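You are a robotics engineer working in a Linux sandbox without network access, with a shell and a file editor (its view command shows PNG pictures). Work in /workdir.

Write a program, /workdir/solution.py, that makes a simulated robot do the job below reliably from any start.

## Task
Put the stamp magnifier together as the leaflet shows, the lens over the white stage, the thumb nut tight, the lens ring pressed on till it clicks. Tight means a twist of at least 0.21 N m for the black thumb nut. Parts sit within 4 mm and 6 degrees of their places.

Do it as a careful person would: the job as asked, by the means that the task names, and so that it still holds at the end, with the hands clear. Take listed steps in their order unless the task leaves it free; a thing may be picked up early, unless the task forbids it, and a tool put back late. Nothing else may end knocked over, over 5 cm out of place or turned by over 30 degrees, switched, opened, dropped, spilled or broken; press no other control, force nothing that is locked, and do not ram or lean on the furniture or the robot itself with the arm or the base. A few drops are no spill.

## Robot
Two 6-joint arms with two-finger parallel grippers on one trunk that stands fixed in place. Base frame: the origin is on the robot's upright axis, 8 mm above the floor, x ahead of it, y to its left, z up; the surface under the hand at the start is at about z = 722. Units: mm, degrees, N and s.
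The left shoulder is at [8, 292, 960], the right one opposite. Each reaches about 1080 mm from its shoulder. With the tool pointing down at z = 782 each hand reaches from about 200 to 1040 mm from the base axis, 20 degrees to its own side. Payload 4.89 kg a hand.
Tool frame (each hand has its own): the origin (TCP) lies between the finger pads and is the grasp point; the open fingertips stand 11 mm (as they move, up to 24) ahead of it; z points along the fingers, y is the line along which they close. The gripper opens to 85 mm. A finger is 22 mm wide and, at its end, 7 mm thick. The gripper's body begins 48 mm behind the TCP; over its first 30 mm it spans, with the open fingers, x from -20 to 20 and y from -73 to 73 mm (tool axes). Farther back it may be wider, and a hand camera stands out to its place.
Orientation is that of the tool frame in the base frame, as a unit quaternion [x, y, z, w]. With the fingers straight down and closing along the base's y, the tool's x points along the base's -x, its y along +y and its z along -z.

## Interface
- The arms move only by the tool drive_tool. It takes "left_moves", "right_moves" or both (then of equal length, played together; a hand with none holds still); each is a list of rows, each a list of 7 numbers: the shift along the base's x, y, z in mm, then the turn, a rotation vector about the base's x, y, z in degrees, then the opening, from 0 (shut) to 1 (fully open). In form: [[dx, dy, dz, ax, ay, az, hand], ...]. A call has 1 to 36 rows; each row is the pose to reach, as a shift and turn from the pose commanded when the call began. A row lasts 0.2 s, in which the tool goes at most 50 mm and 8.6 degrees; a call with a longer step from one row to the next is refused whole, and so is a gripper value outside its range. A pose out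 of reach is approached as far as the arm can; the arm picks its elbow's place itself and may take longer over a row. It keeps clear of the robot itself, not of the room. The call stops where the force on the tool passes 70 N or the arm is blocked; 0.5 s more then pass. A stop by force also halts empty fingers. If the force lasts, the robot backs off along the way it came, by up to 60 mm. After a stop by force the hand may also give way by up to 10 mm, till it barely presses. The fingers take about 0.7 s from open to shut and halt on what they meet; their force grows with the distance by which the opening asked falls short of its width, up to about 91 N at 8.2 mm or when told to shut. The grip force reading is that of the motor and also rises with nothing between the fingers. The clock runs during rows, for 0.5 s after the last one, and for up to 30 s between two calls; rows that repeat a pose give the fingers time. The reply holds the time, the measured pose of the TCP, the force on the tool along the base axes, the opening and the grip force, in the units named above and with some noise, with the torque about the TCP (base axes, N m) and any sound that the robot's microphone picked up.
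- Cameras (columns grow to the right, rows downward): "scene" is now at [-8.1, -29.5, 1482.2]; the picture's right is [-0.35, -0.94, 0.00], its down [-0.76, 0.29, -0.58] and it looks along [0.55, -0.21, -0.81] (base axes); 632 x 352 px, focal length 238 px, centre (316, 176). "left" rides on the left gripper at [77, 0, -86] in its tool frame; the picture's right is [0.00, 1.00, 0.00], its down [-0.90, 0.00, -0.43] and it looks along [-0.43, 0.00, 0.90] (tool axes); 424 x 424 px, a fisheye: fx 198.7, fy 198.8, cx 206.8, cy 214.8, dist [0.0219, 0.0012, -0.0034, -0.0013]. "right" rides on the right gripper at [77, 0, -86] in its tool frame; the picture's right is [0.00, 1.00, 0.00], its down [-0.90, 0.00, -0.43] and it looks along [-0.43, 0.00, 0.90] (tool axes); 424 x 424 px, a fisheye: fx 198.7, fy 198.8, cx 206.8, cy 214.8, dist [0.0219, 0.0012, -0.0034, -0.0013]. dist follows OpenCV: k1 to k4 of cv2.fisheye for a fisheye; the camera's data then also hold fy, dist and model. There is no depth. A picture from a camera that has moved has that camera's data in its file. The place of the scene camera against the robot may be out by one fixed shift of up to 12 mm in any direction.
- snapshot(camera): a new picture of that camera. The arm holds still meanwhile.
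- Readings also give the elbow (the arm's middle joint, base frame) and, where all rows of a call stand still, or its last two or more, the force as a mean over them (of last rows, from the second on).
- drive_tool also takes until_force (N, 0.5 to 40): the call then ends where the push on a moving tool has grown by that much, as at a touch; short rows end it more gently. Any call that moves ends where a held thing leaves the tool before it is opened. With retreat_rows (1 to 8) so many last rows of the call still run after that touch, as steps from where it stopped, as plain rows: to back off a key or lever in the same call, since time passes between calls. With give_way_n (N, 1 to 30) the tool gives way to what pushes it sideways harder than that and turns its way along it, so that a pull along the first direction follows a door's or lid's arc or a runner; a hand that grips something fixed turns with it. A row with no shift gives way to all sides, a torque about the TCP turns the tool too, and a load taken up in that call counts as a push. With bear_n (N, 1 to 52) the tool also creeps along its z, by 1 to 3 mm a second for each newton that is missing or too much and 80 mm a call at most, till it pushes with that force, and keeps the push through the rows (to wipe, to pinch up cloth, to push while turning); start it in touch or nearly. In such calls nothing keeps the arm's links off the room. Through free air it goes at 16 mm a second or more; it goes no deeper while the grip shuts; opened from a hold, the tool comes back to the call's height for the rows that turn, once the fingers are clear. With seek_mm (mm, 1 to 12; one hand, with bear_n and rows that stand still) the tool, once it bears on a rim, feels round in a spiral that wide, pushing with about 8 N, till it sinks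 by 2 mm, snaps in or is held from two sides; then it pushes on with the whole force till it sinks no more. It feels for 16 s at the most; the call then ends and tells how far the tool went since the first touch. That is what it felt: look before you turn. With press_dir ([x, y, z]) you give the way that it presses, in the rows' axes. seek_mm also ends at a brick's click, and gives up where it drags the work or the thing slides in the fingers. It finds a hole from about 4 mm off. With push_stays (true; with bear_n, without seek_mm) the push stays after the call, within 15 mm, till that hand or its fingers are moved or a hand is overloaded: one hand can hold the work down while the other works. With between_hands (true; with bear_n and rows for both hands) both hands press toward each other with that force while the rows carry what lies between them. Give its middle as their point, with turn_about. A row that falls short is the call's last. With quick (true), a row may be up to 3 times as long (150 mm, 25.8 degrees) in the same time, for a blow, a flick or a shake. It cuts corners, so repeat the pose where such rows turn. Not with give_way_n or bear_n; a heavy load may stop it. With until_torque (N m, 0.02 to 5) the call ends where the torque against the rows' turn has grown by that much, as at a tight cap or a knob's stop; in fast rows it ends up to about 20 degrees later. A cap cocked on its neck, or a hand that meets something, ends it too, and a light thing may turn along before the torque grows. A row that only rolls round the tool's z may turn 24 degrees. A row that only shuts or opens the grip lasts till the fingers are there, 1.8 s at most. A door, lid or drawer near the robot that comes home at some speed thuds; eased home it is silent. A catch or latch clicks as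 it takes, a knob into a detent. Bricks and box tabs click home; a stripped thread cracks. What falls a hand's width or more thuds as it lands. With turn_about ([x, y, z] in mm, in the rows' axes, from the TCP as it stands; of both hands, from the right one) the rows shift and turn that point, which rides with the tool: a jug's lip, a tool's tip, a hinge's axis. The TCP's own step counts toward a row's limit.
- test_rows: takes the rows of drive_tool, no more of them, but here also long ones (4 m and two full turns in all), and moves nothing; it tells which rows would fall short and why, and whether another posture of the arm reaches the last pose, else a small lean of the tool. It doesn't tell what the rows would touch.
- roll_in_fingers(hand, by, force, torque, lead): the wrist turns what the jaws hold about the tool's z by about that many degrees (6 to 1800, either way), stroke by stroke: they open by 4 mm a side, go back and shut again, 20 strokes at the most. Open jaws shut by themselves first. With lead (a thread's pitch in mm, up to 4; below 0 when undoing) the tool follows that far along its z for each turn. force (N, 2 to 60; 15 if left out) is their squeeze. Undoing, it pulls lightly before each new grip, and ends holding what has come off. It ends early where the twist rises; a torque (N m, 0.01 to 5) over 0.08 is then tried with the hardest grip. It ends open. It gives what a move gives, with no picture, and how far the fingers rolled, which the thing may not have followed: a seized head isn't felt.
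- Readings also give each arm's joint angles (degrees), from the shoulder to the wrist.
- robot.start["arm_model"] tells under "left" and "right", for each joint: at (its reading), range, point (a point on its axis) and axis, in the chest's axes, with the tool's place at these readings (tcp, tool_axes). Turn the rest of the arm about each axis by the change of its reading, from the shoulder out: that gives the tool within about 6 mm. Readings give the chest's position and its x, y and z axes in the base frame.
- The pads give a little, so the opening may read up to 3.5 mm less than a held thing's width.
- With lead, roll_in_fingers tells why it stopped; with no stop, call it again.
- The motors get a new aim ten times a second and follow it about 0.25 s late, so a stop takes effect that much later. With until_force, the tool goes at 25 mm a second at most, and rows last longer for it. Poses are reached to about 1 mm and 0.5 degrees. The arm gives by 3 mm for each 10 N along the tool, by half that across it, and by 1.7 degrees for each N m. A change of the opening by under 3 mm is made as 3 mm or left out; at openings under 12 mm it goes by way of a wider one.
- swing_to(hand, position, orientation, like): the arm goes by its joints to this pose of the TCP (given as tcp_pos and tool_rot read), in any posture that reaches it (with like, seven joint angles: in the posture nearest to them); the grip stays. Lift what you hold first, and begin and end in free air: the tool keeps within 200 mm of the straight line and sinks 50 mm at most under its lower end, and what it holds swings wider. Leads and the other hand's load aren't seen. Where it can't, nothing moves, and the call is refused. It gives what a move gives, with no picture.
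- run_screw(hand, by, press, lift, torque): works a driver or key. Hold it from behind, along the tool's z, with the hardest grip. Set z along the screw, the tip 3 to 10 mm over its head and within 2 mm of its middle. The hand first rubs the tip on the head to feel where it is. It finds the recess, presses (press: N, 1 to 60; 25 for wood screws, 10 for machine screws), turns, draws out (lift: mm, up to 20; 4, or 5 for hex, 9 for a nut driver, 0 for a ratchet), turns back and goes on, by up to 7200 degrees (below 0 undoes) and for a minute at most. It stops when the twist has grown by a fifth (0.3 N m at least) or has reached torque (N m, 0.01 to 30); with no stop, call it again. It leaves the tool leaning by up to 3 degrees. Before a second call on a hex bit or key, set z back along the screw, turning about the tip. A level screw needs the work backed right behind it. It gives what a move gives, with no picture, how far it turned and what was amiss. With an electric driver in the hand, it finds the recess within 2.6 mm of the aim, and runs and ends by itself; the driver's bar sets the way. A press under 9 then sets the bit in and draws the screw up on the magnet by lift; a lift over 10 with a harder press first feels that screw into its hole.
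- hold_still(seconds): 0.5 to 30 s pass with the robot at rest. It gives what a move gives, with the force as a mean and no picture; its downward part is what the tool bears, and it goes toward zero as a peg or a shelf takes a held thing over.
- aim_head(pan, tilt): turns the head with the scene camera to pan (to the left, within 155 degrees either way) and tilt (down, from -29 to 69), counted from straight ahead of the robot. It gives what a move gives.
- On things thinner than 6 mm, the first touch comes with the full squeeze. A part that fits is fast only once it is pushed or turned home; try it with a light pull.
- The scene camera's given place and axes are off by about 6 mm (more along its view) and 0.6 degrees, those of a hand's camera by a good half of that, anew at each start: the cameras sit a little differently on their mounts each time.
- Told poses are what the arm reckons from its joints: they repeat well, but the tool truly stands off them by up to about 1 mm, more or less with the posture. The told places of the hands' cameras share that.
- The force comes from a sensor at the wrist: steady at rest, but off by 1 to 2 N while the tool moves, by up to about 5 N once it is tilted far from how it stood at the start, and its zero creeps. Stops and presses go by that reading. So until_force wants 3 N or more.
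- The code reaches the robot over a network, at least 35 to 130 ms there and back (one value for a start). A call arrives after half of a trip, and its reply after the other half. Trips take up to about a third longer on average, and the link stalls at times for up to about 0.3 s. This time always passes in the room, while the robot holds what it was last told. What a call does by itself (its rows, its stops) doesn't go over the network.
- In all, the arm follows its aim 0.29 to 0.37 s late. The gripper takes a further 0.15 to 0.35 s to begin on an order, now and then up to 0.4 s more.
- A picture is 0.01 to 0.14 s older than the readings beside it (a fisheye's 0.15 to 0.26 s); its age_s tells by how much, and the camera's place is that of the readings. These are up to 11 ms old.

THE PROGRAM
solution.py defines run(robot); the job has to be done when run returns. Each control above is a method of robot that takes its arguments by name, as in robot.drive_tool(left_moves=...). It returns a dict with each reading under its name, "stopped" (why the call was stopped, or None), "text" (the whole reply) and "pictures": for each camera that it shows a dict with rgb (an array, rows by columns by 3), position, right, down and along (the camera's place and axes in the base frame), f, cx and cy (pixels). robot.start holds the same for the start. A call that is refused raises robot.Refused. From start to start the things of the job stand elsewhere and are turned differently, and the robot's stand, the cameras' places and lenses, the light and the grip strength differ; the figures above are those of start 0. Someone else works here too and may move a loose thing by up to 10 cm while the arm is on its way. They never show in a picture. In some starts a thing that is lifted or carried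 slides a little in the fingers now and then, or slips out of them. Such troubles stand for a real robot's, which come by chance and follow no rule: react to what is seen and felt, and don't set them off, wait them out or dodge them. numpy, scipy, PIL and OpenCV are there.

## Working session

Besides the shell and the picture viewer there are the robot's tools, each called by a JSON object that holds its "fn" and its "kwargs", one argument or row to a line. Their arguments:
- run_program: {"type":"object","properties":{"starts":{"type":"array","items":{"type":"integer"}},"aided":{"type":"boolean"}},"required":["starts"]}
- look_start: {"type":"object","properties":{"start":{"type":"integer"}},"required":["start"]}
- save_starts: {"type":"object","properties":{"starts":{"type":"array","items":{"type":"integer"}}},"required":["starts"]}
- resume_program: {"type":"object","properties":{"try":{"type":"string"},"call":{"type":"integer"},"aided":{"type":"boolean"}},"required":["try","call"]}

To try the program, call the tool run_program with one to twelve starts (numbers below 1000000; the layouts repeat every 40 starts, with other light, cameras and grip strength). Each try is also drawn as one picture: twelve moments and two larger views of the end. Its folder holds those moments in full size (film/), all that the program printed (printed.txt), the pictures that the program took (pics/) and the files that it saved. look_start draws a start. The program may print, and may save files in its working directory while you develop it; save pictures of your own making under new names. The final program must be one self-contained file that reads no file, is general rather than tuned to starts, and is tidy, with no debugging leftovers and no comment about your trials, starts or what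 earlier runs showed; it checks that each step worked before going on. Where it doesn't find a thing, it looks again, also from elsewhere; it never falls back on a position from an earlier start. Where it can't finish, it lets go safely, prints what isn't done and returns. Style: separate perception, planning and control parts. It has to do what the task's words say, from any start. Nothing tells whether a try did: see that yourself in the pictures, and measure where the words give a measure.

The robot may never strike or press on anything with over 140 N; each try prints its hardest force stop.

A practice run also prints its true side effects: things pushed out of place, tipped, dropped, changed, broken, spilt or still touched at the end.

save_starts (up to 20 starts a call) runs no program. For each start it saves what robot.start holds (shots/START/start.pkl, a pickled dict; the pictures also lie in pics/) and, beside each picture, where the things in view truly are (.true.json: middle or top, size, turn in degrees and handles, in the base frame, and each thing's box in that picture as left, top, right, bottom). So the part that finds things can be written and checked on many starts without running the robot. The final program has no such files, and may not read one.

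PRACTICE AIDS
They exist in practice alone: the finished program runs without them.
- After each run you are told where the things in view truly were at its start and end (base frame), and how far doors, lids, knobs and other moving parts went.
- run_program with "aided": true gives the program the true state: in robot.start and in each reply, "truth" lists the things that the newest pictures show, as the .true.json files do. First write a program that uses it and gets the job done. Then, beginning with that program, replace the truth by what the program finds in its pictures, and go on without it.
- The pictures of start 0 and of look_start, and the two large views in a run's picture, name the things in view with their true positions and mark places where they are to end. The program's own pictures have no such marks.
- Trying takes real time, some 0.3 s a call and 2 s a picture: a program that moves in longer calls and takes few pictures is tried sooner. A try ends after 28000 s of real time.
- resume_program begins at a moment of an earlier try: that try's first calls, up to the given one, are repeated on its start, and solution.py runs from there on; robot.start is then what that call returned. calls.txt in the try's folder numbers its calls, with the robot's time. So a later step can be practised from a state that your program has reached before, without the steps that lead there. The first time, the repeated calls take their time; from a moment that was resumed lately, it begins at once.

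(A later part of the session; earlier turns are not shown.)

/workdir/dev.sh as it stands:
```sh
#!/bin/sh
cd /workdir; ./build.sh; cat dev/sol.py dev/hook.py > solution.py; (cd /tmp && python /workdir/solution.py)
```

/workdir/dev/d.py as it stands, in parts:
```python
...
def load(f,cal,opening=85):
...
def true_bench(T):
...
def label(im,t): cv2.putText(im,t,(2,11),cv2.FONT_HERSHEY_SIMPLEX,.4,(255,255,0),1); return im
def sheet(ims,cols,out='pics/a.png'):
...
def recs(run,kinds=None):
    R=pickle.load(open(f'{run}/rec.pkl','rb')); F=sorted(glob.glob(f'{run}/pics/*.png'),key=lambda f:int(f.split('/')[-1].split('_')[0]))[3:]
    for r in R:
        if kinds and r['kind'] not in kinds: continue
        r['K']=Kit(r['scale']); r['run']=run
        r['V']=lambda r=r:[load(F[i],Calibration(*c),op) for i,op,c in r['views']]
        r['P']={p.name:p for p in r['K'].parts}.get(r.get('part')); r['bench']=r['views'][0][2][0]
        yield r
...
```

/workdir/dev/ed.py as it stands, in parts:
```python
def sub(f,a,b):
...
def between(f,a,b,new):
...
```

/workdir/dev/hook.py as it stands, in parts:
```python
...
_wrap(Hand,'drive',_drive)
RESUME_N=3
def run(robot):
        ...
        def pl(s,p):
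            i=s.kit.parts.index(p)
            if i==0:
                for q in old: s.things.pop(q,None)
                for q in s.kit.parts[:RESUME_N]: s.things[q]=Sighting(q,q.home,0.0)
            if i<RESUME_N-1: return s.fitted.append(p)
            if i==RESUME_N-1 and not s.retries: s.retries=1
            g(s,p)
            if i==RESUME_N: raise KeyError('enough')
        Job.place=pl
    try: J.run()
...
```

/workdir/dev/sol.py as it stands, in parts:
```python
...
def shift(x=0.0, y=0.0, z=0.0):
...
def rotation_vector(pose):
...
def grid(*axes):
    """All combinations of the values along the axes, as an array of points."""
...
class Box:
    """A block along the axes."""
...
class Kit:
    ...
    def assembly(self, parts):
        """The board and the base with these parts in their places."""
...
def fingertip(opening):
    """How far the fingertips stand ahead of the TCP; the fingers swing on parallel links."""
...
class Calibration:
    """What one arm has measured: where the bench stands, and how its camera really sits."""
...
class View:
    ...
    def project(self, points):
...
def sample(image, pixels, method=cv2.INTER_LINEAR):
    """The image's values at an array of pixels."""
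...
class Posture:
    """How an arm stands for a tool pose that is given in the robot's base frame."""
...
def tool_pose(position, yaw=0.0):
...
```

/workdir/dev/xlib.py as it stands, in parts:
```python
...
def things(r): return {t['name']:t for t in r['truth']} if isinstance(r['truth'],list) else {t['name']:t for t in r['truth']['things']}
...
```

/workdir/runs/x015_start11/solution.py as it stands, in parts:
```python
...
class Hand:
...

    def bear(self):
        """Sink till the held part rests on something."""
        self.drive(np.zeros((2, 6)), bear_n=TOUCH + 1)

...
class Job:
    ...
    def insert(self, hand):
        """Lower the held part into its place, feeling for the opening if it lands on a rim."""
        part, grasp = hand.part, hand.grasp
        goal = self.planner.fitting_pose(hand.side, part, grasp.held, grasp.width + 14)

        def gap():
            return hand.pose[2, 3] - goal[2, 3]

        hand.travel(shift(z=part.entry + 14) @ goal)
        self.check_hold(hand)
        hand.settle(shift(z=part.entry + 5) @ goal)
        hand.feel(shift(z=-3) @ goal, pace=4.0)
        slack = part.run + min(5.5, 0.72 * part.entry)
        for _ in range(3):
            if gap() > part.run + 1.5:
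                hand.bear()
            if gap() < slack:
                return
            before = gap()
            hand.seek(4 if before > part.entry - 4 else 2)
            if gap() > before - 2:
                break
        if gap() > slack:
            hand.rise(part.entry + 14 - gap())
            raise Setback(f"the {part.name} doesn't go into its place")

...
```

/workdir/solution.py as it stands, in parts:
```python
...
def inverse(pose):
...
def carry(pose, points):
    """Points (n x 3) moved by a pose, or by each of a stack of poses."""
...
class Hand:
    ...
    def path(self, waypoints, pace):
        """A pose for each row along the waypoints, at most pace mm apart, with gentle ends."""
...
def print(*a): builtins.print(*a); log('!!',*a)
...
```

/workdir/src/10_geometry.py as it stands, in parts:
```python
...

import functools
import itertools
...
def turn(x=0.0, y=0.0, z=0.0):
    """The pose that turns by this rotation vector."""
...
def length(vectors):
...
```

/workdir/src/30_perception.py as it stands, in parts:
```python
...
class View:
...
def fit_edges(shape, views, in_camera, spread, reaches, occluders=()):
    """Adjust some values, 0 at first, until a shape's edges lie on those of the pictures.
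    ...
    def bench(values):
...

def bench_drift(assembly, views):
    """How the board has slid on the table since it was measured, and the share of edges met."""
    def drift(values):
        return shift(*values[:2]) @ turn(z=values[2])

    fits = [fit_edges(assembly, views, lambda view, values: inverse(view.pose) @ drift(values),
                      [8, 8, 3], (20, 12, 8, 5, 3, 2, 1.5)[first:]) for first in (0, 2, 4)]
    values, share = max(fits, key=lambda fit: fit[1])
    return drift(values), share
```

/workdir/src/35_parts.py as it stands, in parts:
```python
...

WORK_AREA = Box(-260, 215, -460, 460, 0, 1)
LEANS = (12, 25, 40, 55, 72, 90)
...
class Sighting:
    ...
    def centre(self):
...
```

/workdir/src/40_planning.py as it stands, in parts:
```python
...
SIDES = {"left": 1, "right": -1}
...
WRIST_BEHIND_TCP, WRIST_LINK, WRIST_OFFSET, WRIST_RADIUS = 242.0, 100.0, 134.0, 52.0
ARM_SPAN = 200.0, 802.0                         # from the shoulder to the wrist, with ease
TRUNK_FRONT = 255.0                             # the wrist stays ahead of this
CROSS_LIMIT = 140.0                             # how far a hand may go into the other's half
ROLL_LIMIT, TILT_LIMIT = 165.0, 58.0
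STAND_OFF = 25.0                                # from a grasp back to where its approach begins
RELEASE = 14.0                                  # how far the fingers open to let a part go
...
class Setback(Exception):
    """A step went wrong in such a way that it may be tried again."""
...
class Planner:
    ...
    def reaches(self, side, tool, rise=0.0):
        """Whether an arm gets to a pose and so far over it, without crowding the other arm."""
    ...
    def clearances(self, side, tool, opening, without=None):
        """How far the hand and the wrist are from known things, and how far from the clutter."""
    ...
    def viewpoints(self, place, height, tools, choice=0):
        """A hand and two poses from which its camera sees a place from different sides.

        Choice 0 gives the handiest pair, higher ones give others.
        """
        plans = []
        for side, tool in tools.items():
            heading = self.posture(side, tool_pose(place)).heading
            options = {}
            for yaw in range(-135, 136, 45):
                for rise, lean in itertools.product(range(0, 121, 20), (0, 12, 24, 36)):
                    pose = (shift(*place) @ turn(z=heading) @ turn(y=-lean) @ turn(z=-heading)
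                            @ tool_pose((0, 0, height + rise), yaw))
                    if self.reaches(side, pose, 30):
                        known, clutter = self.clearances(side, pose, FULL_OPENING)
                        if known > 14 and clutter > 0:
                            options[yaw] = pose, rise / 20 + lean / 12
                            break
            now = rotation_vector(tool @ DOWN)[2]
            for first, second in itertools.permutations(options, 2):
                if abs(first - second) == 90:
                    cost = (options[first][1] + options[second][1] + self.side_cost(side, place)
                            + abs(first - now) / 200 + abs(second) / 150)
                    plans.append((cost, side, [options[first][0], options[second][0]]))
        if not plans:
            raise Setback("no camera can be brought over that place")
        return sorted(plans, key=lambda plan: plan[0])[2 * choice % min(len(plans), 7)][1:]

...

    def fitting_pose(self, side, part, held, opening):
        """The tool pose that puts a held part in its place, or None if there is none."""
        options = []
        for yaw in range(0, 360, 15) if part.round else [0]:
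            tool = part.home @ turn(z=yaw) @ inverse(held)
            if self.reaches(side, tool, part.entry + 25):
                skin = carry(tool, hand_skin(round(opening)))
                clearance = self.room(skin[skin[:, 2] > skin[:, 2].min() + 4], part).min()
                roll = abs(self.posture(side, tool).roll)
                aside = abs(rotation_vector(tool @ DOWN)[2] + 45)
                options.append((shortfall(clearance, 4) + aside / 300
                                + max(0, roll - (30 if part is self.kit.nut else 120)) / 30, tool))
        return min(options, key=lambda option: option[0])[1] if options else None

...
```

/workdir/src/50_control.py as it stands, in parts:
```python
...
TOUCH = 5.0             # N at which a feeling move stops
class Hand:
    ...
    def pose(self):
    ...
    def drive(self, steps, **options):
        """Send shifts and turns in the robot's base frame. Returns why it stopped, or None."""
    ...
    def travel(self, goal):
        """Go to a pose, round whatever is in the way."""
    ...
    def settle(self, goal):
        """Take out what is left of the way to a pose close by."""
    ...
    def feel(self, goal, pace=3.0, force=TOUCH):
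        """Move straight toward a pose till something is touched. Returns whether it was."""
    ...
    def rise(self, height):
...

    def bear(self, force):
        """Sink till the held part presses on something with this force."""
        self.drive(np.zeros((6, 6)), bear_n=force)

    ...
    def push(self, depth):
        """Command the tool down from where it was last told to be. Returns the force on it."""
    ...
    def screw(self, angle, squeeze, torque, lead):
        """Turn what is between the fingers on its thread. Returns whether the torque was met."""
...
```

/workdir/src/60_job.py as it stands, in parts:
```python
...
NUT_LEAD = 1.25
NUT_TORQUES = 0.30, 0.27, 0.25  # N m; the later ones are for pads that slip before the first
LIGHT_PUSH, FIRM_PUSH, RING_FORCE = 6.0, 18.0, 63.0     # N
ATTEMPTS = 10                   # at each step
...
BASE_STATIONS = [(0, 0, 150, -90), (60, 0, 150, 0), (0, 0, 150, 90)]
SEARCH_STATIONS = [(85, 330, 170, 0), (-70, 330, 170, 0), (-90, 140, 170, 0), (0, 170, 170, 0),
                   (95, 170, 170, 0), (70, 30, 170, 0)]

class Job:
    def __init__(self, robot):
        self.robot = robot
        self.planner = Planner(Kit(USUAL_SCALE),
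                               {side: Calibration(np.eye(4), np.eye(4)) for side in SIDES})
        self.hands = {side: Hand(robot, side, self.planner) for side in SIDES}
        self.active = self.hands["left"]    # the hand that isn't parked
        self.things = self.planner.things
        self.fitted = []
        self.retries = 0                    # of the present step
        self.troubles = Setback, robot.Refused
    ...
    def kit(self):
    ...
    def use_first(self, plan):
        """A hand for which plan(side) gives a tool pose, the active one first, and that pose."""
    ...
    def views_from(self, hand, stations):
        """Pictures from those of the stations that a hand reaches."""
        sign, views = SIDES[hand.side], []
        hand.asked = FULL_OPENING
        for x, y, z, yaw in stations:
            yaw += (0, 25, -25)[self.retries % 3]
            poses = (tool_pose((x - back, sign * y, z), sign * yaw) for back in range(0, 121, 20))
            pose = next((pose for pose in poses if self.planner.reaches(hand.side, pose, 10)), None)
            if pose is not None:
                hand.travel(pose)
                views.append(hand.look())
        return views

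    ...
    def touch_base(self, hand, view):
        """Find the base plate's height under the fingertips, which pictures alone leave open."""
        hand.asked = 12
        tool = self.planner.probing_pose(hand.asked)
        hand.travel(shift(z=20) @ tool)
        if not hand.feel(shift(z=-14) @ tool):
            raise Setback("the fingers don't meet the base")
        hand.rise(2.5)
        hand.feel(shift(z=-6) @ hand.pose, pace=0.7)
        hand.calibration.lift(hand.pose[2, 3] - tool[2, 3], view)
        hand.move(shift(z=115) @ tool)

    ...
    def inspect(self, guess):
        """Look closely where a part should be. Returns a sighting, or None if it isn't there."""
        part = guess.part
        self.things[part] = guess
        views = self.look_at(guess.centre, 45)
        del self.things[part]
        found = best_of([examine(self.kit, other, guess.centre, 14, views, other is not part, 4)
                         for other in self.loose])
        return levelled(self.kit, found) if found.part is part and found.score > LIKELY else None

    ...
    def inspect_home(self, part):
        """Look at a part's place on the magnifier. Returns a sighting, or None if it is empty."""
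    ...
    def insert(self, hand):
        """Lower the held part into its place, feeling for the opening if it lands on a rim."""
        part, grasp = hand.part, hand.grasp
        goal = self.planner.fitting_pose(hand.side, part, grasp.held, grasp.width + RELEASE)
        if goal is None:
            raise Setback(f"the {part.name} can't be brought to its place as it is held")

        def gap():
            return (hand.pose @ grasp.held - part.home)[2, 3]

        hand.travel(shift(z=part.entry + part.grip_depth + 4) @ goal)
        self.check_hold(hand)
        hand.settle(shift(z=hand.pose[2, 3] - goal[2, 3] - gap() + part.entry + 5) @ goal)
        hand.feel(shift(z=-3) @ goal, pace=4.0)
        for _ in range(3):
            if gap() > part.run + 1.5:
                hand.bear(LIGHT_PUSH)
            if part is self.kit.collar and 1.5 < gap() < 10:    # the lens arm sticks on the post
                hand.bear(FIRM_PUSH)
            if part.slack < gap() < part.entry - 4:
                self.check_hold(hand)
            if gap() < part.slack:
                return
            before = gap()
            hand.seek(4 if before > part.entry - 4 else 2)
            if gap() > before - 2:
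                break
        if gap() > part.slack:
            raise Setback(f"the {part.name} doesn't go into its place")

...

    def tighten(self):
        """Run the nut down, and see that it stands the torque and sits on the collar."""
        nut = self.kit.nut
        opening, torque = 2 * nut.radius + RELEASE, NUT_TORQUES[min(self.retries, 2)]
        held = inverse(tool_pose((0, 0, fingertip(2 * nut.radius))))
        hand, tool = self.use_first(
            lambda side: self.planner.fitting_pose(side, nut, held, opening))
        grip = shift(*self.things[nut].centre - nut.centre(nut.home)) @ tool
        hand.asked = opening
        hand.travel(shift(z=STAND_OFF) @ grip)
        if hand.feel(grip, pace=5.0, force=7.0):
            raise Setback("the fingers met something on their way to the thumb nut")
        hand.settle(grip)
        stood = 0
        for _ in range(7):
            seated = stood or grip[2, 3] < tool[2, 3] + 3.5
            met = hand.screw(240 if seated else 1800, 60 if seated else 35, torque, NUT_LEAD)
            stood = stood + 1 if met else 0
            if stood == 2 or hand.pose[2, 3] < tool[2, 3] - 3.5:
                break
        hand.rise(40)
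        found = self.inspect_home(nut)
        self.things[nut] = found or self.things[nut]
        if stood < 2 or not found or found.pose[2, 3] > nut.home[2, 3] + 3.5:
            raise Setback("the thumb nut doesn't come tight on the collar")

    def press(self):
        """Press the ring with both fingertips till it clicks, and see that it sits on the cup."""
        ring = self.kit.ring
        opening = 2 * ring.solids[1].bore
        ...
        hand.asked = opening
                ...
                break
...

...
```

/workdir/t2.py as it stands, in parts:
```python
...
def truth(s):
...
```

View /workdir/pics/a.png

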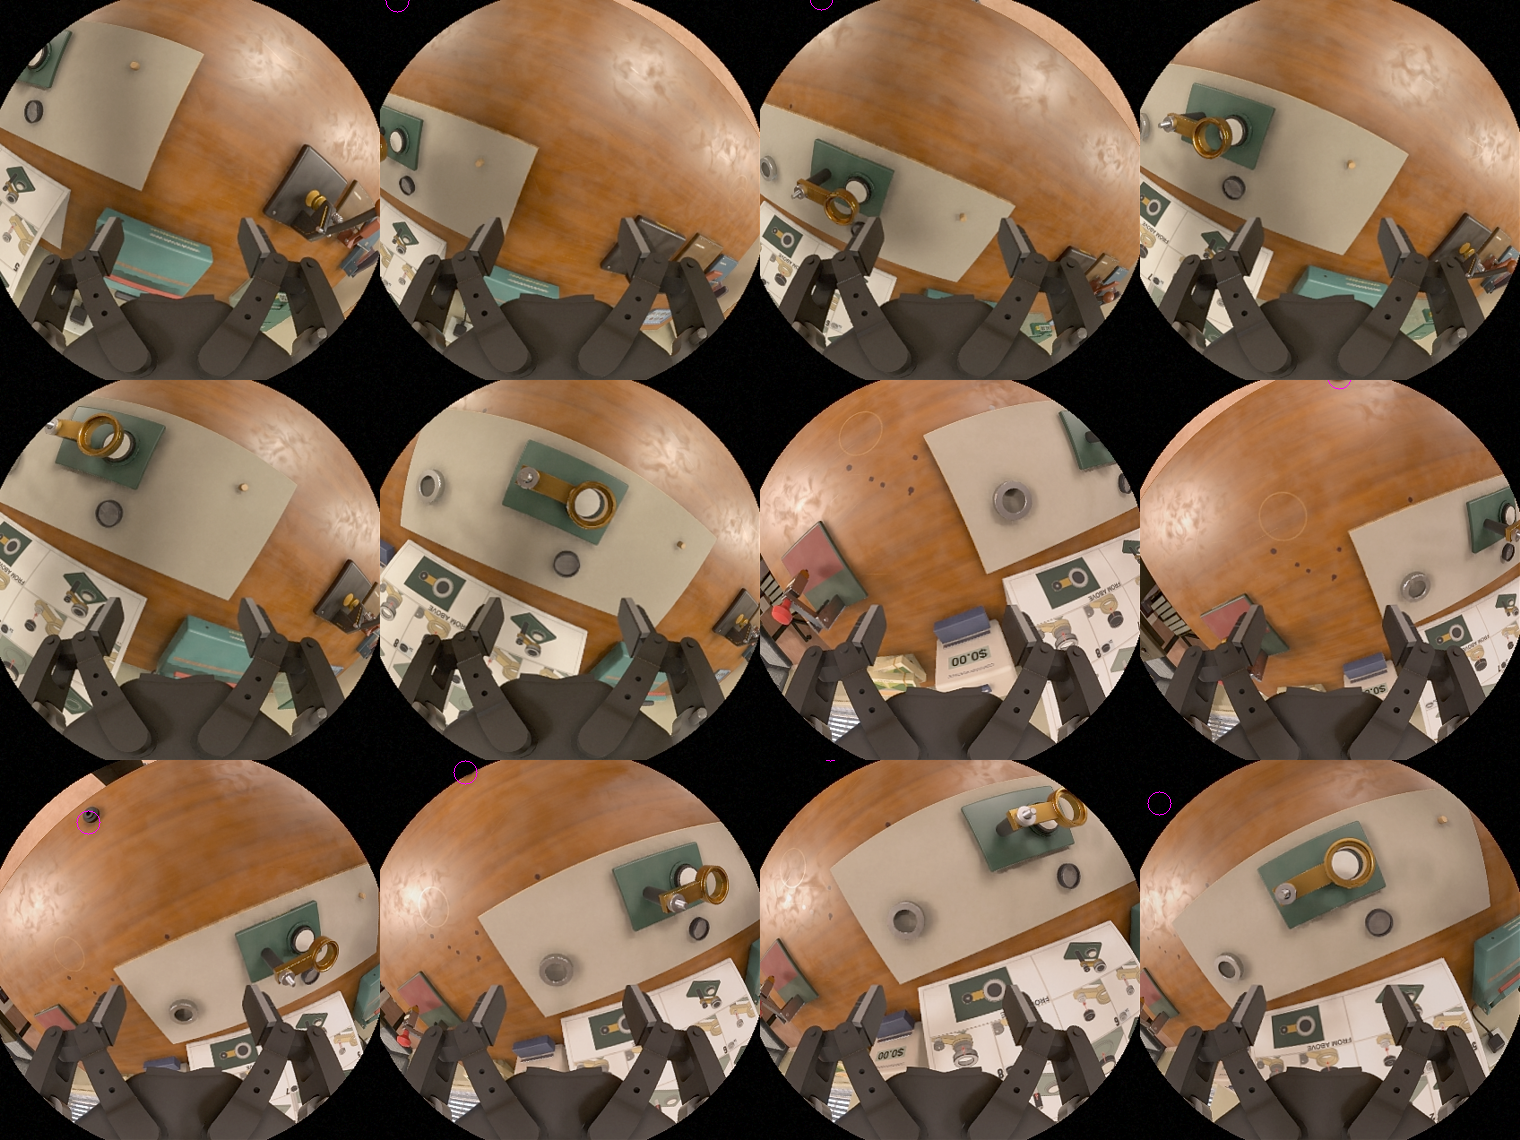

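```bash
cd /workdir; tail -30 runs/011_start*/solution.py | cut -c1-200; head -c 900 runs/011_start*/printed.txt; ls runs/011_start*; python - <<'E'
import sys; sys.path[:0]=['/workdir','/workdir/dev']
from d import *
for s in range(0,40,3):
    T=truth(s); B=true_bench(T); o=[]
    for k in T:
        if 'drawer' in k or 'desk' in k: o.append((k,carry(inverse(B),np.array([T[k]['centre']]))[0],T[k]['size']))
    print(s,B[:3,3],o)
E
```

```text
    """How an arm stands for a tool pose that is given in the robot's base frame."""

    def __init__(self, side, tool):
        sign, approach = SIDES[side], tool[:3, 2]
        shoulder = SHOULDER * [1, sign, 1]
        wrist = tool[:3, 3] - WRIST_BEHIND_TCP * approach
        x, y, _ = wrist - shoulder
        heading = np.arctan2(y, x) + sign * np.arcsin(min(1, WRIST_OFFSET / np.hypot(x, y)))
        ahead = np.array([np.cos(heading), np.sin(heading), 0])
        across = np.cross(UP, ahead)
        link = unit(np.cross(approach, across))
        bend = wrist - WRIST_LINK * link
        forearm = bend + sign * WRIST_OFFSET * across
        self.heading = np.degrees(heading)
        self.roll = np.degrees(np.arctan2(np.cross(link, tool[:3, 0]) @ approach,
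                                          -link @ tool[:3, 0]))
        self.joints = np.array([wrist, wrist - 15 * approach, (wrist + bend) / 2, bend,
                                (bend + forearm) / 2, forearm])
        self.reachable = (ARM_SPAN[0] < length(forearm - shoulder) < ARM_SPAN[1]
                          and (forearm - shoulder) @ ahead > 150 and abs(self.roll) < ROLL_LIMIT)
def run(robot):
    rng=np.random.default_rng(0); log=open('log.txt','w'); S=robot.start; n=0
    for k in range(260):
        side=['left','right'][k%2]; T0=shift(*S[side+'_tcp_pos']); T0[:3,:3]=Rotation.from_quat(S[side+'_tool_rot']).as_matrix()
        p=[rng.uniform(350,950),SIDES[side]*rng.uniform(-100,520),775]; az=rng.choice(8)*45; t=rng.choice([0,35,58]); yaw=rng.choice([0,180])
        T=shift(*p)@turn(z=az)@turn(y=t)@turn(z=yaw)@DOWN; P=Posture(side,T)
        if not P.reachable and n>3: continue
        n+=not P.reachable
        r=robot.test_rows(**{side+'_moves':[[*map(float,T[:3,3]-T0[:3,3]),*map(float,rotation_vector(T@inverse(T0))),.5]]})
        print(side,np.round(p),az,t,yaw,P.reachable,round(P.roll),list(r),repr(r['text']),file=log,flush=True)
calls.txt
film
film.png
log.txt
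pics
printed.txt
solution.py
0 [ 496. -111.  735.] []Traceback (most recent call last):
  File "<stdin>", line 4, in <module>
  File "/workdir/dev/d.py", line 17, in true_bench
    b=T['magnifier base']; return shift(*b['centre'][:2],b['foot_top_z'][0])@turn(z=b['yaw']+90)
      ~^^^^^^^^^^^^^^^^^^
KeyError: 'magnifier base'
```

```bash
cd /workdir; head -2 runs/011_start*/log.txt | cut -c1-400; cat dev/sol.py > solution.py; cat >> solution.py <<'E'
def run(robot):
    log=open('log.txt','w'); S=robot.start; side='right'
    T0=shift(*S[side+'_tcp_pos']); T0[:3,:3]=Rotation.from_quat(S[side+'_tool_rot']).as_matrix()
    for z,yaw,y,x in itertools.product((760,900),(0,90,-90),(60,-60,-180,-300,-420),(180,220,260,300,340)):
        T=tool_pose((x,y,z),yaw); P=Posture(side,T)
        r=robot.test_rows(**{side+'_moves':[[*map(float,T[:3,3]-T0[:3,3]),*map(float,rotation_vector(T@inverse(T0))),.5]]})
        print(z,yaw,y,x,int(P.reachable),round(P.roll),round(P.joints[:,0].min()),repr(r['text']),file=log,flush=True)
E
```

```text
left [732.  67. 775.] 90 0 0 True 108 ['stopped', 'text', 'every row is in reach', 'pictures'] 'every row is in reach'
right [ 838. -466.  775.] 0 35 180 False -171 ['stopped', 'text', 'right hand would fall short', 'pictures'] 'right hand would fall short: row 1 (row 1: joint 3, 6 at its end (1 is at the shoulder); short by 27.0 mm and 16.0 degrees; no clear posture reaches the last pose from here; it does with the tool turned by [17.0, -21.0, -12.0] degrees about the base axes)'
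```

{"fn": "resume_program", "kwargs": {
  "try": "020_start7",
  "call": 166,
  "aided": true
}}

```text
start 7: the program ran to its end; ended at 336 s after 150 calls; force stops 0; side effects: none; picture: runs/021_start7/film.png
truly, at the start (base frame, mm): stage disc middle [670.0, 167.0, 750.0], turned -64.0 degrees; height sleeve middle [740.0, 326.0, 758.0], turned -23.0 degrees; lens arm middle [811.0, 168.0, 752.0], turned 97.0 degrees; steel collar middle [761.0, -271.0, 747.0], turned -24.0 degrees; magnifier lens middle [776.0, 65.0, 749.0], turned -139.0 degrees; black thumb nut middle [618.0, -194.0, 750.0], turned -43.0 degrees; lens ring middle [699.0, -187.0, 751.0], turned -99.0 degrees; postage printer print key middle [905.0, -373.0, 860.0], slid to -0.0 (shut 0.0, open 3.0); library seal press lever middle [767.0, 600.0, 863.0], turned to -0.0 degrees (shut 0.0, open 26.0); numbering press knob middle [610.0, -540.0, 805.0], turned to -0.0 degrees (shut 0.0, open 18.0); postage printer middle [918.0, -375.0, 792.0], turned -99.0 degrees; library seal press seal die middle [794.0, 596.0, 789.0], slid to -0.0 (shut 0.0, open 16.0); numbering press middle [613.0, -540.0, 773.0], turned -99.0 degrees; magnifier base middle [673.0, 33.0, 794.0], turned -99.0 degrees; library seal press middle [794.0, 596.0, 780.0], turned -99.0 degrees; picture postcard middle [1083.0, -269.0, 1039.0], turned -99.0 degrees
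truly, at the end (base frame, mm): 
truly, parts that move: postage printer print key slides from 0 (shut) to 3 (open) mm: -0 at the start, -0 to -0 on the way, -0 at the end; library seal press lever turns from 0 (shut) to 26 (open) degrees: -0 at the start, -0 to -0 on the way, -0 at the end; numbering press knob turns from 0 (shut) to 18 (open) degrees: -0 at the start, -0 to -0 on the way, -0 at the end; library seal press seal die slides from 0 (shut) to 16 (open) mm: -0 at the start, -0 to -0 on the way, -0 at the end; desk right top drawer slides from 0 (shut) to 360 (open) mm: 0 at the start, 0 to 0 on the way, 0 at the end; sleeve heat sealer bar turns from 0 (shut) to 24 (open) degrees: -0 at the start, -0 to -0 on the way, -0 at the end; coin counting bank zero key slides from 0 (shut) to 3 (open) mm: -0 at the start, -0 to -0 on the way, -0 at the end
```

```bash
cd /workdir; cut -d' ' -f8- runs/021_start7/log.txt | sed -E 's/[-0-9.]+/N/g' | cut -c1-260 | sort | uniq -c
```

```text
     10 "right hand would fall short: row N (row N: the arm would meet the robot's body; short by N mm and N degrees; another posture of the arm reaches the last pose)"
     14 "right hand would fall short: row N (row N: the arm would meet the robot's body; short by N mm and N degrees; no clear posture reaches the last pose from here)"
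     28 "right hand would fall short: row N (row N: the arm would meet the robot's body; short by N mm and N degrees; no clear posture reaches the last pose from here; it does with the tool turned by [N, N, N] degrees about the base axes)"
     98 'every row is in reach'
```

```bash
cd /workdir; awk '{k=$1" "$2" "$3; if(k!=p){printf "\n%s: ",k}; p=k; printf "%s%s(%s) ",$4,($8 ~ /every/)?"+":"-",$7}' runs/021_start7/log.txt
```

```text
760 0 60: 180+(130) 220+(164) 260+(199) 300+(234) 340+(270) 
760 0 -60: 180+(117) 220+(151) 260+(186) 300+(221) 340+(258) 
760 0 -180: 180-(97) 220+(132) 260+(169) 300+(207) 340+(246) 
760 0 -300: 180-(64) 220-(108) 260-(151) 300-(192) 340+(233) 
760 0 -420: 180-(46) 220-(53) 260-(96) 300-(142) 340+(188) 
760 90 60: 180-(130) 220-(164) 260+(199) 300+(234) 340+(270) 
760 90 -60: 180-(117) 220-(151) 260+(186) 300+(221) 340+(258) 
760 90 -180: 180-(97) 220-(132) 260+(169) 300+(207) 340+(246) 
760 90 -300: 180-(64) 220-(108) 260-(151) 300-(192) 340+(233) 
760 90 -420: 180-(46) 220-(53) 260-(96) 300-(142) 340+(188) 
760 -90 60: 180-(130) 220-(164) 260+(199) 300+(234) 340+(270) 
760 -90 -60: 180-(117) 220-(151) 260+(186) 300+(221) 340+(258) 
760 -90 -180: 180-(97) 220-(132) 260+(169) 300+(207) 340+(246) 
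760 -90 -300: 180-(64) 220-(108) 260-(151) 300-(192) 340+(233) 
760 -90 -420: 180-(46) 220-(53) 260-(96) 300-(142) 340+(188) 
900 0 60: 180+(130) 220+(164) 260+(199) 300+(234) 340+(270) 
900 0 -60: 180+(117) 220+(151) 260+(186) 300+(221) 340+(258) 
900 0 -180: 180+(97) 220+(132) 260+(169) 300+(207) 340+(246) 
900 0 -300: 180-(64) 220-(108) 260+(151) 300+(192) 340+(233) 
900 0 -420: 180-(46) 220-(53) 260-(96) 300+(142) 340+(188) 
900 90 60: 180+(130) 220+(164) 260+(199) 300+(234) 340+(270) 
900 90 -60: 180+(117) 220+(151) 260+(186) 300+(221) 340+(258) 
900 90 -180: 180+(97) 220+(132) 260+(169) 300+(207) 340+(246) 
900 90 -300: 180-(64) 220-(108) 260+(151) 300+(192) 340+(233) 
900 90 -420: 180-(46) 220-(53) 260-(96) 300+(142) 340+(188) 
900 -90 60: 180+(130) 220+(164) 260+(199) 300+(234) 340+(270) 
900 -90 -60: 180+(117) 220+(151) 260+(186) 300+(221) 340+(258) 
900 -90 -180: 180+(97) 220+(132) 260+(169) 300+(207) 340+(246) 
900 -90 -300: 180-(64) 220-(108) 260+(151) 300+(192) 340+(233) 
900 -90 -420: 180-(46) 220-(53) 260-(96) 300+(142) 340+(188) 
```

```bash
cd /workdir; export OMP_NUM_THREADS=1 OPENBLAS_NUM_THREADS=1; cat > dev/t5.py <<'E'
from d import *
ims=[]
for s in (7,5,9,18,13,19):
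    run=f'runs/020_start{s}'; r=next(recs(run)); f=sorted(glob.glob(run+'/pics/*scene.png'))[0]
    v=load(f,Calibration(r['bench'],np.eye(4)))
    G=grid(np.arange(400,-500,-3),np.arange(750,-750,-3),[-13.5])[:,:,0]
    im=((sample(v.rgb,v.project(G))/255)**.7*255).astype(np.uint8)
    for x in (215,-260,-350): im[(400-x)//3,::6]=255
    for y in (460,-460): im[::6,(750-y)//3]=255
    ims.append(label(im,str(s)))
sheet(ims,3)
E
python dev/t5.py
```

```text
(no output)
```

View /workdir/pics/a.png

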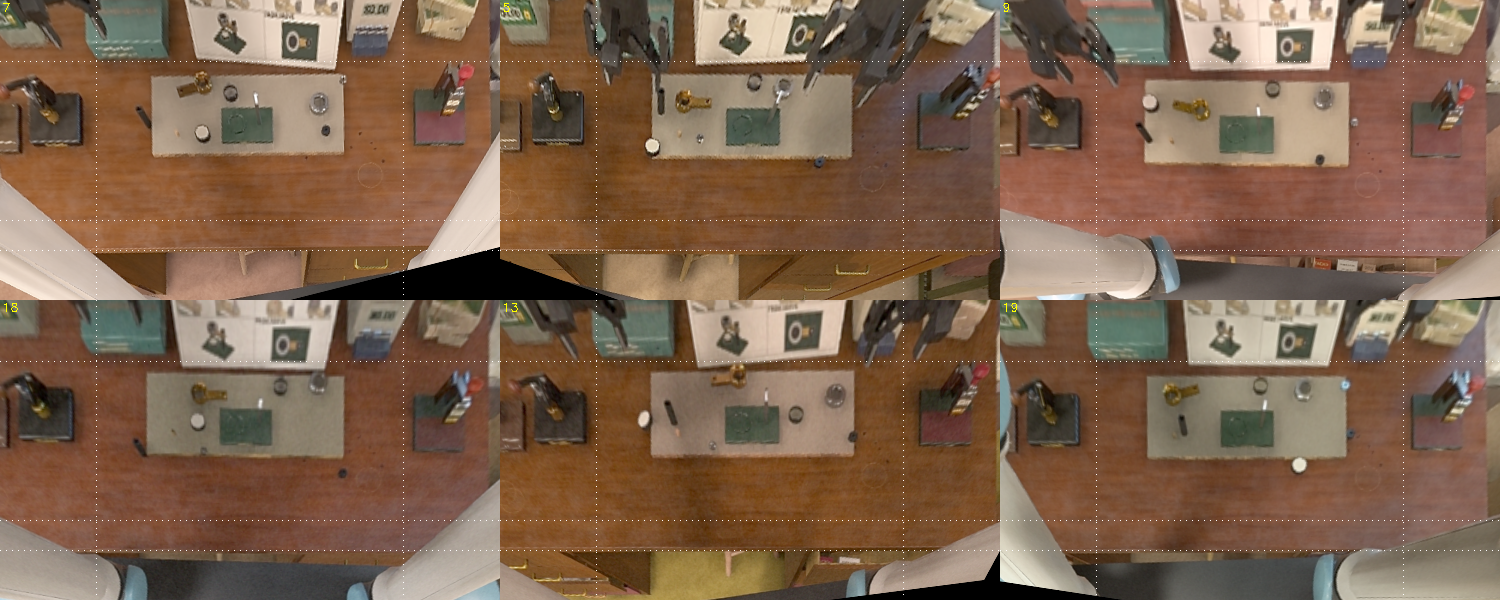

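```bash
cd /workdir; export OMP_NUM_THREADS=1 OPENBLAS_NUM_THREADS=1; cat > dev/t5.py <<'E'
from d import *
for run in sorted(glob.glob('runs/01[3-6]_*')+glob.glob('runs/020*')):
    o=[]
    for r in pickle.load(open(run+'/rec.pkl','rb')):
        b=r['truth'].get('magnifier base'); k=(b['yaw'],*b['centre'][:2])
        if not o or abs(np.subtract(k,o[-1][1])).max()>1.5: o.append((r['n'],k))
    if len(o)>1: print(run,o)
E
python dev/t5.py; grep -A4 "def screw" runs/014_start34/solution.py runs/015_start1/solution.py | grep roll_in;  ./L 014_start34 | sed -n '/^#218/,/^#232/p' | cut -c1-150; sed -n '191,194p' runs/020_start18/calls.txt
```

```text
runs/014_start11 [(26, (-101.0, 829.0, 28.0)), (190, (-102.0, 826.0, 27.0)), (323, (-102.0, 822.0, 24.0))]
runs/014_start15 [(26, (-102.0, 677.0, -14.0)), (102, (-103.0, 676.0, -17.0)), (181, (-102.0, 674.0, -16.0))]
runs/014_start25 [(26, (-90.0, 577.0, -60.0)), (218, (-89.0, 575.0, -59.0))]
runs/014_start34 [(26, (-85.0, 590.0, 174.0)), (223, (-92.0, 596.0, 168.0))]
runs/015_start1 [(40, (-102.0, 795.0, 61.0)), (307, (-104.0, 795.0, 61.0))]
runs/020_start18 [(39, (-89.0, 564.0, 17.0)), (199, (-95.0, 567.0, 18.0))]
runs/020_start6 [(39, (-105.0, 693.0, -78.0)), (187, (-108.0, 692.0, -79.0))]
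runs/014_start34/solution.py-        self.reply = self.robot.roll_in_fingers(hand=self.side, by=angle, force=20, torque=torque,
runs/015_start1/solution.py-        self.reply = self.robot.roll_in_fingers(hand=self.side, by=angle, force=20, torque=torque,
#218 >> roll_in_fingers right None ['fingers rolled: 1020.0', 'strokes: 7'] [-0.1, 0.2, 0.2] 38.7
#219 >> roll_in_fingers right None ['fingers rolled: 900.0', 'strokes: 6'] [-0.2, -0.1, 0.2] 38.7
#220 >> roll_in_fingers right the twist at the wrist rose to the torque asked for ['fingers rolled: 103.0', 'strokes: 3'] [-0.2, -0.1, -0.3] 38.7
#220 screw True [1.1 -45.2 117.3] [-0.2 -0.1 -0.3] [1. -2. 2.] 38.7
#221 >> roll_in_fingers right the twist at the wrist rose to the torque asked for ['fingers rolled: 0.0', 'strokes: 2'] [-0.6, -0.1, 0.3] 38.7
#221 screw True [0.8 -45.2 117.5] [-0.6 -0.1 0.3] [1. -8. 2.] 38.7
#223 sits mb nut [-0.7 -37.4 96.2] t0 sc 0.06 err [-1.4 7.3 -1.6] T0 moved [-0.7 0.1 -0.1]
#223 !! Setback: the black thumb nut isn't seen in its place
#227 inspect right NONE at mb nut [0. -37.6 96.2] t0 sc 1.00 err [-0.7 7.2 -1.5] T0
#261 inspect right mb nut [222.6 -401.5 1.5] t113 sc 0.29 err [253.8 -335.3 -96.2] T0
#261 !! Setback: no grasp reaches the black thumb nut where it lies
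#265 inspect right mb nut [223.1 -401.7 1.5] t113 sc 0.27 err [254.3 -335.4 -96.3] T0
#265 !! Setback: no grasp reaches the black thumb nut where it lies
#269 inspect right mb nut [222.6 -401.8 1.5] t113 sc 0.27 err [253.8 -335.5 -96.2] T0
#269 !! Setback: no grasp reaches the black thumb nut where it lies
#273 inspect right mb nut [222.5 -399.2 1.6] t112 sc 0.26 err [253.5 -332.9 -96.2] T0
#273 !! Setback: no grasp reaches the black thumb nut where it lies
#277 inspect right NONE at mb nut [222.5 -399.2 1.6] t112 sc 0.26 err [253.5 -332.9 -96.2] T0
#311 inspect right NONE at mb nut [225.1 -403.8 -2.5] t48 sc 0.25 err [256.5 -337.3 -100.3] T0
#315 inspect right mb nut [221.5 -361.6 1.7] t125 sc 0.27 err [249.1 -295.6 -96.1] T0
#315 !! Setback: no grasp reaches the black thumb nut where it lies
#319 inspect right NONE at mb nut [221.5 -361.6 1.7] t125 sc 0.27 err [249.1 -295.6 -96.1] T0
#353 inspect right mb nut [223. -398.4 1.5] t114 sc 0.31 err [253.9 -332.1 -96.3] T0
#353 !! Setback: no grasp reaches the black thumb nut where it lies
#357 inspect right NONE at mb nut [223. -398.4 1.5] t114 sc 0.31 err [253.9 -332.1 -96.3] T0
#391 inspect right NONE at mb nut [220.3 -372.6 1.7] t128 sc 0.23 err [248.9 -306.6 -96.1] T0
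#391 !! Setback: the black thumb nut is nowhere to be seen
#391 !! Stopped: the black thumb nut is nowhere to be seen. Not fitted: black thumb nut, magnifier lens, lens ring.
#392 cpu 234
191 434.1 s roll_in_fingers
192 500.7 s roll_in_fingers
193 562.1 s roll_in_fingers
194 576.3 s roll_in_fingers
```

```bash
cd /workdir; export OMP_NUM_THREADS=1 OPENBLAS_NUM_THREADS=1; cat > /tmp/e.py <<'E'
import sys; sys.path.insert(0,'dev')
from ed import *
f='src/30_perception.py'
between(f,'def bench_drift','','''def bench_drift(assembly, views):
    """How the board has slid on the table since it was measured, and the share of edges met."""
    def fit(yaw, reaches):
        def drift(values):
            return shift(*values[:2]) @ turn(z=yaw + values[2])

        values, share = fit_edges(assembly, views, lambda view, v: inverse(view.pose) @ drift(v),
                                  [8, 8, 3], reaches)
        return drift(values), share

    return max((fit(yaw, (20, 12, 8, 5, 3, 2, 1.5)[first:])
                for yaw in (0, -3, 3, -7, 7) for first in (0, 2, 4)), key=lambda found: found[1])
''')
f='src/35_parts.py'
sub(f,'Box(-260, 215,','Box(-340, 215,')
f='src/40_planning.py'
sub(f,'''TRUNK_FRONT = 255.0                             # the wrist stays ahead of this
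''','''TRUNK_FRONT = 250.0                             # the hand stays ahead of this
SHOULDER_ROOM = 305.0                           # and the wrist so far from the shoulder's axis
''')
sub(f,'''        self.reachable = (ARM_SPAN[0] < length(forearm - shoulder) < ARM_SPAN[1]
                          and self.joints[:, 0].min() > TRUNK_FRONT and abs(self.roll) < ROLL_LIMIT)''',
'''        self.reachable = (length(forearm - shoulder) < ARM_SPAN and abs(self.roll) < ROLL_LIMIT
                          and min(wrist[0], tool[0, 3]) > TRUNK_FRONT
                          and np.hypot(x, y) > SHOULDER_ROOM)''')
sub(f,'ARM_SPAN = 200.0, 802.0 ','ARM_SPAN = 802.0        ')
sub(f,'''        Choice 0 gives the handiest pair, higher ones give others.
''','''        Choice 0 gives the handiest pair, higher ones give others. Out of reach there are no poses.
''')
sub(f,'''            raise Setback("no camera can be brought over that place")
''','''            return next(iter(tools)), []
''')
sub(f,'''    def fitting_pose(self''','''    def steadying_poses(self, side, opening):
        """Tool poses with the fingertips on a bare place at this side's end of the board."""
        board = self.kit.board
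        tools = [tool_pose((x, SIDES[side] * (board.high[1] - 22), fingertip(opening)))
                 for x in np.arange(board.low[0] + 25, 110, 20)]
        return [tool for tool in tools if self.reaches(side, tool, 30)
                and min(self.clearances(side, shift(z=8) @ tool, opening + 20)) > 7]

    def fitting_pose(self''')
f='src/50_control.py'
sub(f,'''    def bear(self, force):
        """Sink till the held part presses on something with this force."""
        self.drive(np.zeros((6, 6)), bear_n=force)''','''    def bear(self):
        """Sink till the held part rests on something."""
        self.drive(np.zeros((6, 6)), bear_n=TOUCH + 1)''')
f='src/60_job.py'
sub(f,'LIGHT_PUSH, FIRM_PUSH, RING_FORCE = 6.0, 18.0, 63.0     # N','''SEATING_FORCE = 12.0            # N, to push the lens arm down its post under the collar
RING_FORCE = 63.0               # N at most on the lens ring
PROBE_OPENING = 12.0            # of the fingers when their tips feel or hold the bench''')
sub(f,'hand.bear(LIGHT_PUSH)','hand.bear()')
sub(f,''' < 10:    # the lens arm sticks on the post
                hand.bear(FIRM_PUSH)''',''' < 10:
                hand.feel(shift(z=-gap() - 5) @ hand.pose, pace=1.5, force=SEATING_FORCE)''')
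between(f,'SEARCH_STATIONS = ','\n\nclass Job','''SEARCH_STATIONS = [(85, 330, 170, 0), (-70, 330, 170, 0), (-210, 330, 170, 0), (-210, 190, 170, 0),
                   (-210, 50, 170, 0), (-90, 140, 170, 0), (0, 170, 170, 0), (95, 170, 170, 0),
                   (70, 30, 170, 0)]
''')
sub(f,'''            poses = (tool_pose((x - back, sign * y, z), sign * yaw) for back in range(0, 121, 20))
''','''            poses = (tool_pose((x + (inward if x < -50 else -inward), sign * y, z), sign * yaw)
                     for inward in range(0, 121, 20))
''')
sub(f,'''        """Pictures from those of the stations that a hand reaches."""''','''        """Pictures from the stations, or from as near them as a hand gets."""''')
sub(f,'hand.asked = 12\n','hand.asked = PROBE_OPENING\n')
sub(f,'''        del self.things[part]
''','''        del self.things[part]
        if not views:
            return None
''')
between(f,'''    def tighten(self):''','''    def press(self)''','''    @contextlib.contextmanager
    def board_held(self):
        """Have the idle hand hold the board down meanwhile, if it reaches a bare place on it."""
        hand = next(hand for hand in self.hands.values() if hand is not self.active)
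        tools = self.planner.steadying_poses(hand.side, PROBE_OPENING)
        if tools:
            tool = tools[2 * self.retries % len(tools)]
            hand.asked = PROBE_OPENING
            hand.travel(shift(z=STAND_OFF) @ tool)
            if not hand.feel(shift(z=-6) @ tool, pace=4.0) or hand.pose[2, 3] > tool[2, 3] + 5:
                raise Setback("the fingers don't come down on the board")
            hand.push(8)
        try:
            yield
        finally:
            hand.push(-16)

    def run_nut_down(self, hand, start, end):
        """Turn the nut between two tool poses. Returns whether it stood the torque twice."""
        hand.travel(shift(z=STAND_OFF) @ start)
        if hand.feel(start, pace=5.0, force=7.0):
            raise Setback("the fingers met something on their way to the thumb nut")
        hand.settle(start)
        torque, stood = NUT_TORQUES[min(self.retries, 2)], 0
        for _ in range(7):
            seated = stood or start[2, 3] < end[2, 3] + 3.5
            met = hand.screw(240 if seated else 1800, 60 if seated else 35, torque, NUT_LEAD)
            stood = stood + 1 if met else 0
            if stood == 2 or hand.pose[2, 3] < end[2, 3] - 3.5:
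                break
        hand.rise(40)
        return stood == 2

    def tighten(self):
        """Run the nut down, and see that it is tight and sits on the collar."""
        nut = self.kit.nut
        opening = 2 * nut.radius + RELEASE
        held = inverse(tool_pose((0, 0, fingertip(2 * nut.radius))))
        hand, end = self.use_first(lambda side: self.planner.fitting_pose(side, nut, held, opening))
        hand.asked = opening
        with self.board_held():
            start = shift(*self.things[nut].centre - nut.centre(nut.home)) @ end
            tight = self.run_nut_down(hand, start, end)
        found = self.inspect_home(nut)
        self.things[nut] = found or self.things[nut]
        if not (tight and found) or found.pose[2, 3] > nut.home[2, 3] + 3.5:
            raise Setback("the thumb nut doesn't come tight on the collar")

''')
sub('src/10_geometry.py','import functools','import contextlib\nimport functools')
sub('dev/hook.py','RESUME_N=3','RESUME_N=4')
sub('dev/hook.py',"            if i==RESUME_N: raise KeyError('enough')\n",'')
E
python /tmp/e.py; ./dev.sh; awk 'length>100{print FILENAME": "FNR": "$0}' src/*.py; cat > dev/t5.py <<'E'
from d import *
for run in ('runs/020_start18','runs/020_start6','runs/020_start19'):
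  for r in recs(run,['home']):
    K=r['K']; b=r['truth']['magnifier base']; t=time.process_time()
    V=r['V']()
    if r['n'] in (199,187):
        for v in V: v.calibration.bench=prev
    prev=r['bench']
    D,s=bench_drift(K.assembly(K.parts[:r['fitted']]),V); B=V[0].calibration.bench@D
    print(run,r['n'],D[:2,3],round(rotation_vector(D)[2],1),round(s,2),'err',B[:2,3]-b['centre'][:2],round(rotation_vector(B)[2]-b['yaw']-90,1),round(time.process_time()-t,1))
E
python dev/t5.py
```

```text
runs/020_start18 61 [0. 0.] -0.0 0.54 err [0.11 0.13] 0.3 0.6
runs/020_start18 90 [-0. -0.] 0.0 0.61 err [0.07 0.14] 0.3 0.8
runs/020_start18 113 [ 0.02 -0.02] 0.0 0.55 err [-0.21  0.13] 0.3 0.8
runs/020_start18 136 [-0.02  0.02] -0.0 0.66 err [-0.04  0.13] 0.4 1.0
runs/020_start18 188 [-0.    0.01] 0.0 0.66 err [0.26 0.18] 0.2 1.0
runs/020_start18 199 [3.25 0.39] -6.1 0.51 err [ 0.5  -0.37] 0.1 1.1
runs/020_start18 208 [-0.  0.] -0.0 0.47 err [ 0.29 -0.09] -0.3 1.1
runs/020_start18 237 [-0.01 -0.02] 0.0 0.43 err [ 0.35 -0.43] -0.3 1.2
runs/020_start18 258 [-0.  0.] 0.0 0.39 err [ 0.21 -0.36] -0.4 1.3
runs/020_start18 270 [0.01 0.  ] 0.1 0.46 err [ 0.41 -0.35] -0.3 1.4
runs/020_start6 68 [-0.  0.] -0.0 0.58 err [0.06 0.29] 0.3 0.6
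runs/020_start6 89 [0. 0.] -0.0 0.61 err [-0.16  0.12] 0.4 0.8
runs/020_start6 107 [ 0. -0.] -0.0 0.64 err [-0.36 -0.06] 0.3 0.9
runs/020_start6 133 [-0.  0.] 0.0 0.52 err [-0.24  0.11] 0.4 0.9
runs/020_start6 156 [-0. -0.] 0.0 0.73 err [-0.52  0.05] 0.3 1.0
runs/020_start6 176 [-0.02 -0.02] 0.0 0.69 err [-0.66 -0.12] 0.3 1.1
runs/020_start6 187 [-0.58 -0.33] -3.8 0.53 err [-0.28  0.72] -0.5 1.1
runs/020_start6 197 [-1.05 -0.17] -2.7 0.53 err [-1.3   0.21] 0.5 1.2
runs/020_start6 219 [-0.25 -0.07] -2.7 0.49 err [-1.3  -0.13] 0.6 1.1
runs/020_start6 240 [-0.16  0.01] -2.6 0.45 err [-1.39 -0.01] 0.7 1.2
runs/020_start6 252 [-0.57 -0.11] -2.5 0.5 err [-1.24  0.16] 0.8 1.4
runs/020_start19 59 [-0. -0.] -0.0 0.57 err [-1.11  0.3 ] -0.6 0.6
runs/020_start19 80 [ 0.   -0.03] -0.0 0.53 err [-1.37  0.09] -0.4 0.8
runs/020_start19 102 [-0. -0.] -0.0 0.47 err [-1.47  0.5 ] -0.5 0.9
runs/020_start19 126 [-0.  0.] 0.0 0.65 err [-1.5  -0.03] -0.6 1.0
runs/020_start19 149 [-0. -0.] 0.0 0.64 err [-0.63  0.01] 0.4 1.1
runs/020_start19 160 [ 0.07 -0.02] -0.0 0.64 err [-0.83 -0.17] 0.4 1.1
runs/020_start19 181 [ 0. -0.] -0.0 0.56 err [-1.   -0.15] 0.4 1.2
runs/020_start19 204 [-0.    0.01] -0.0 0.51 err [-0.91 -0.1 ] 0.4 1.3
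runs/020_start19 214 [-0. -0.] 0.0 0.57 err [-0.88 -0.05] 0.4 1.5
```

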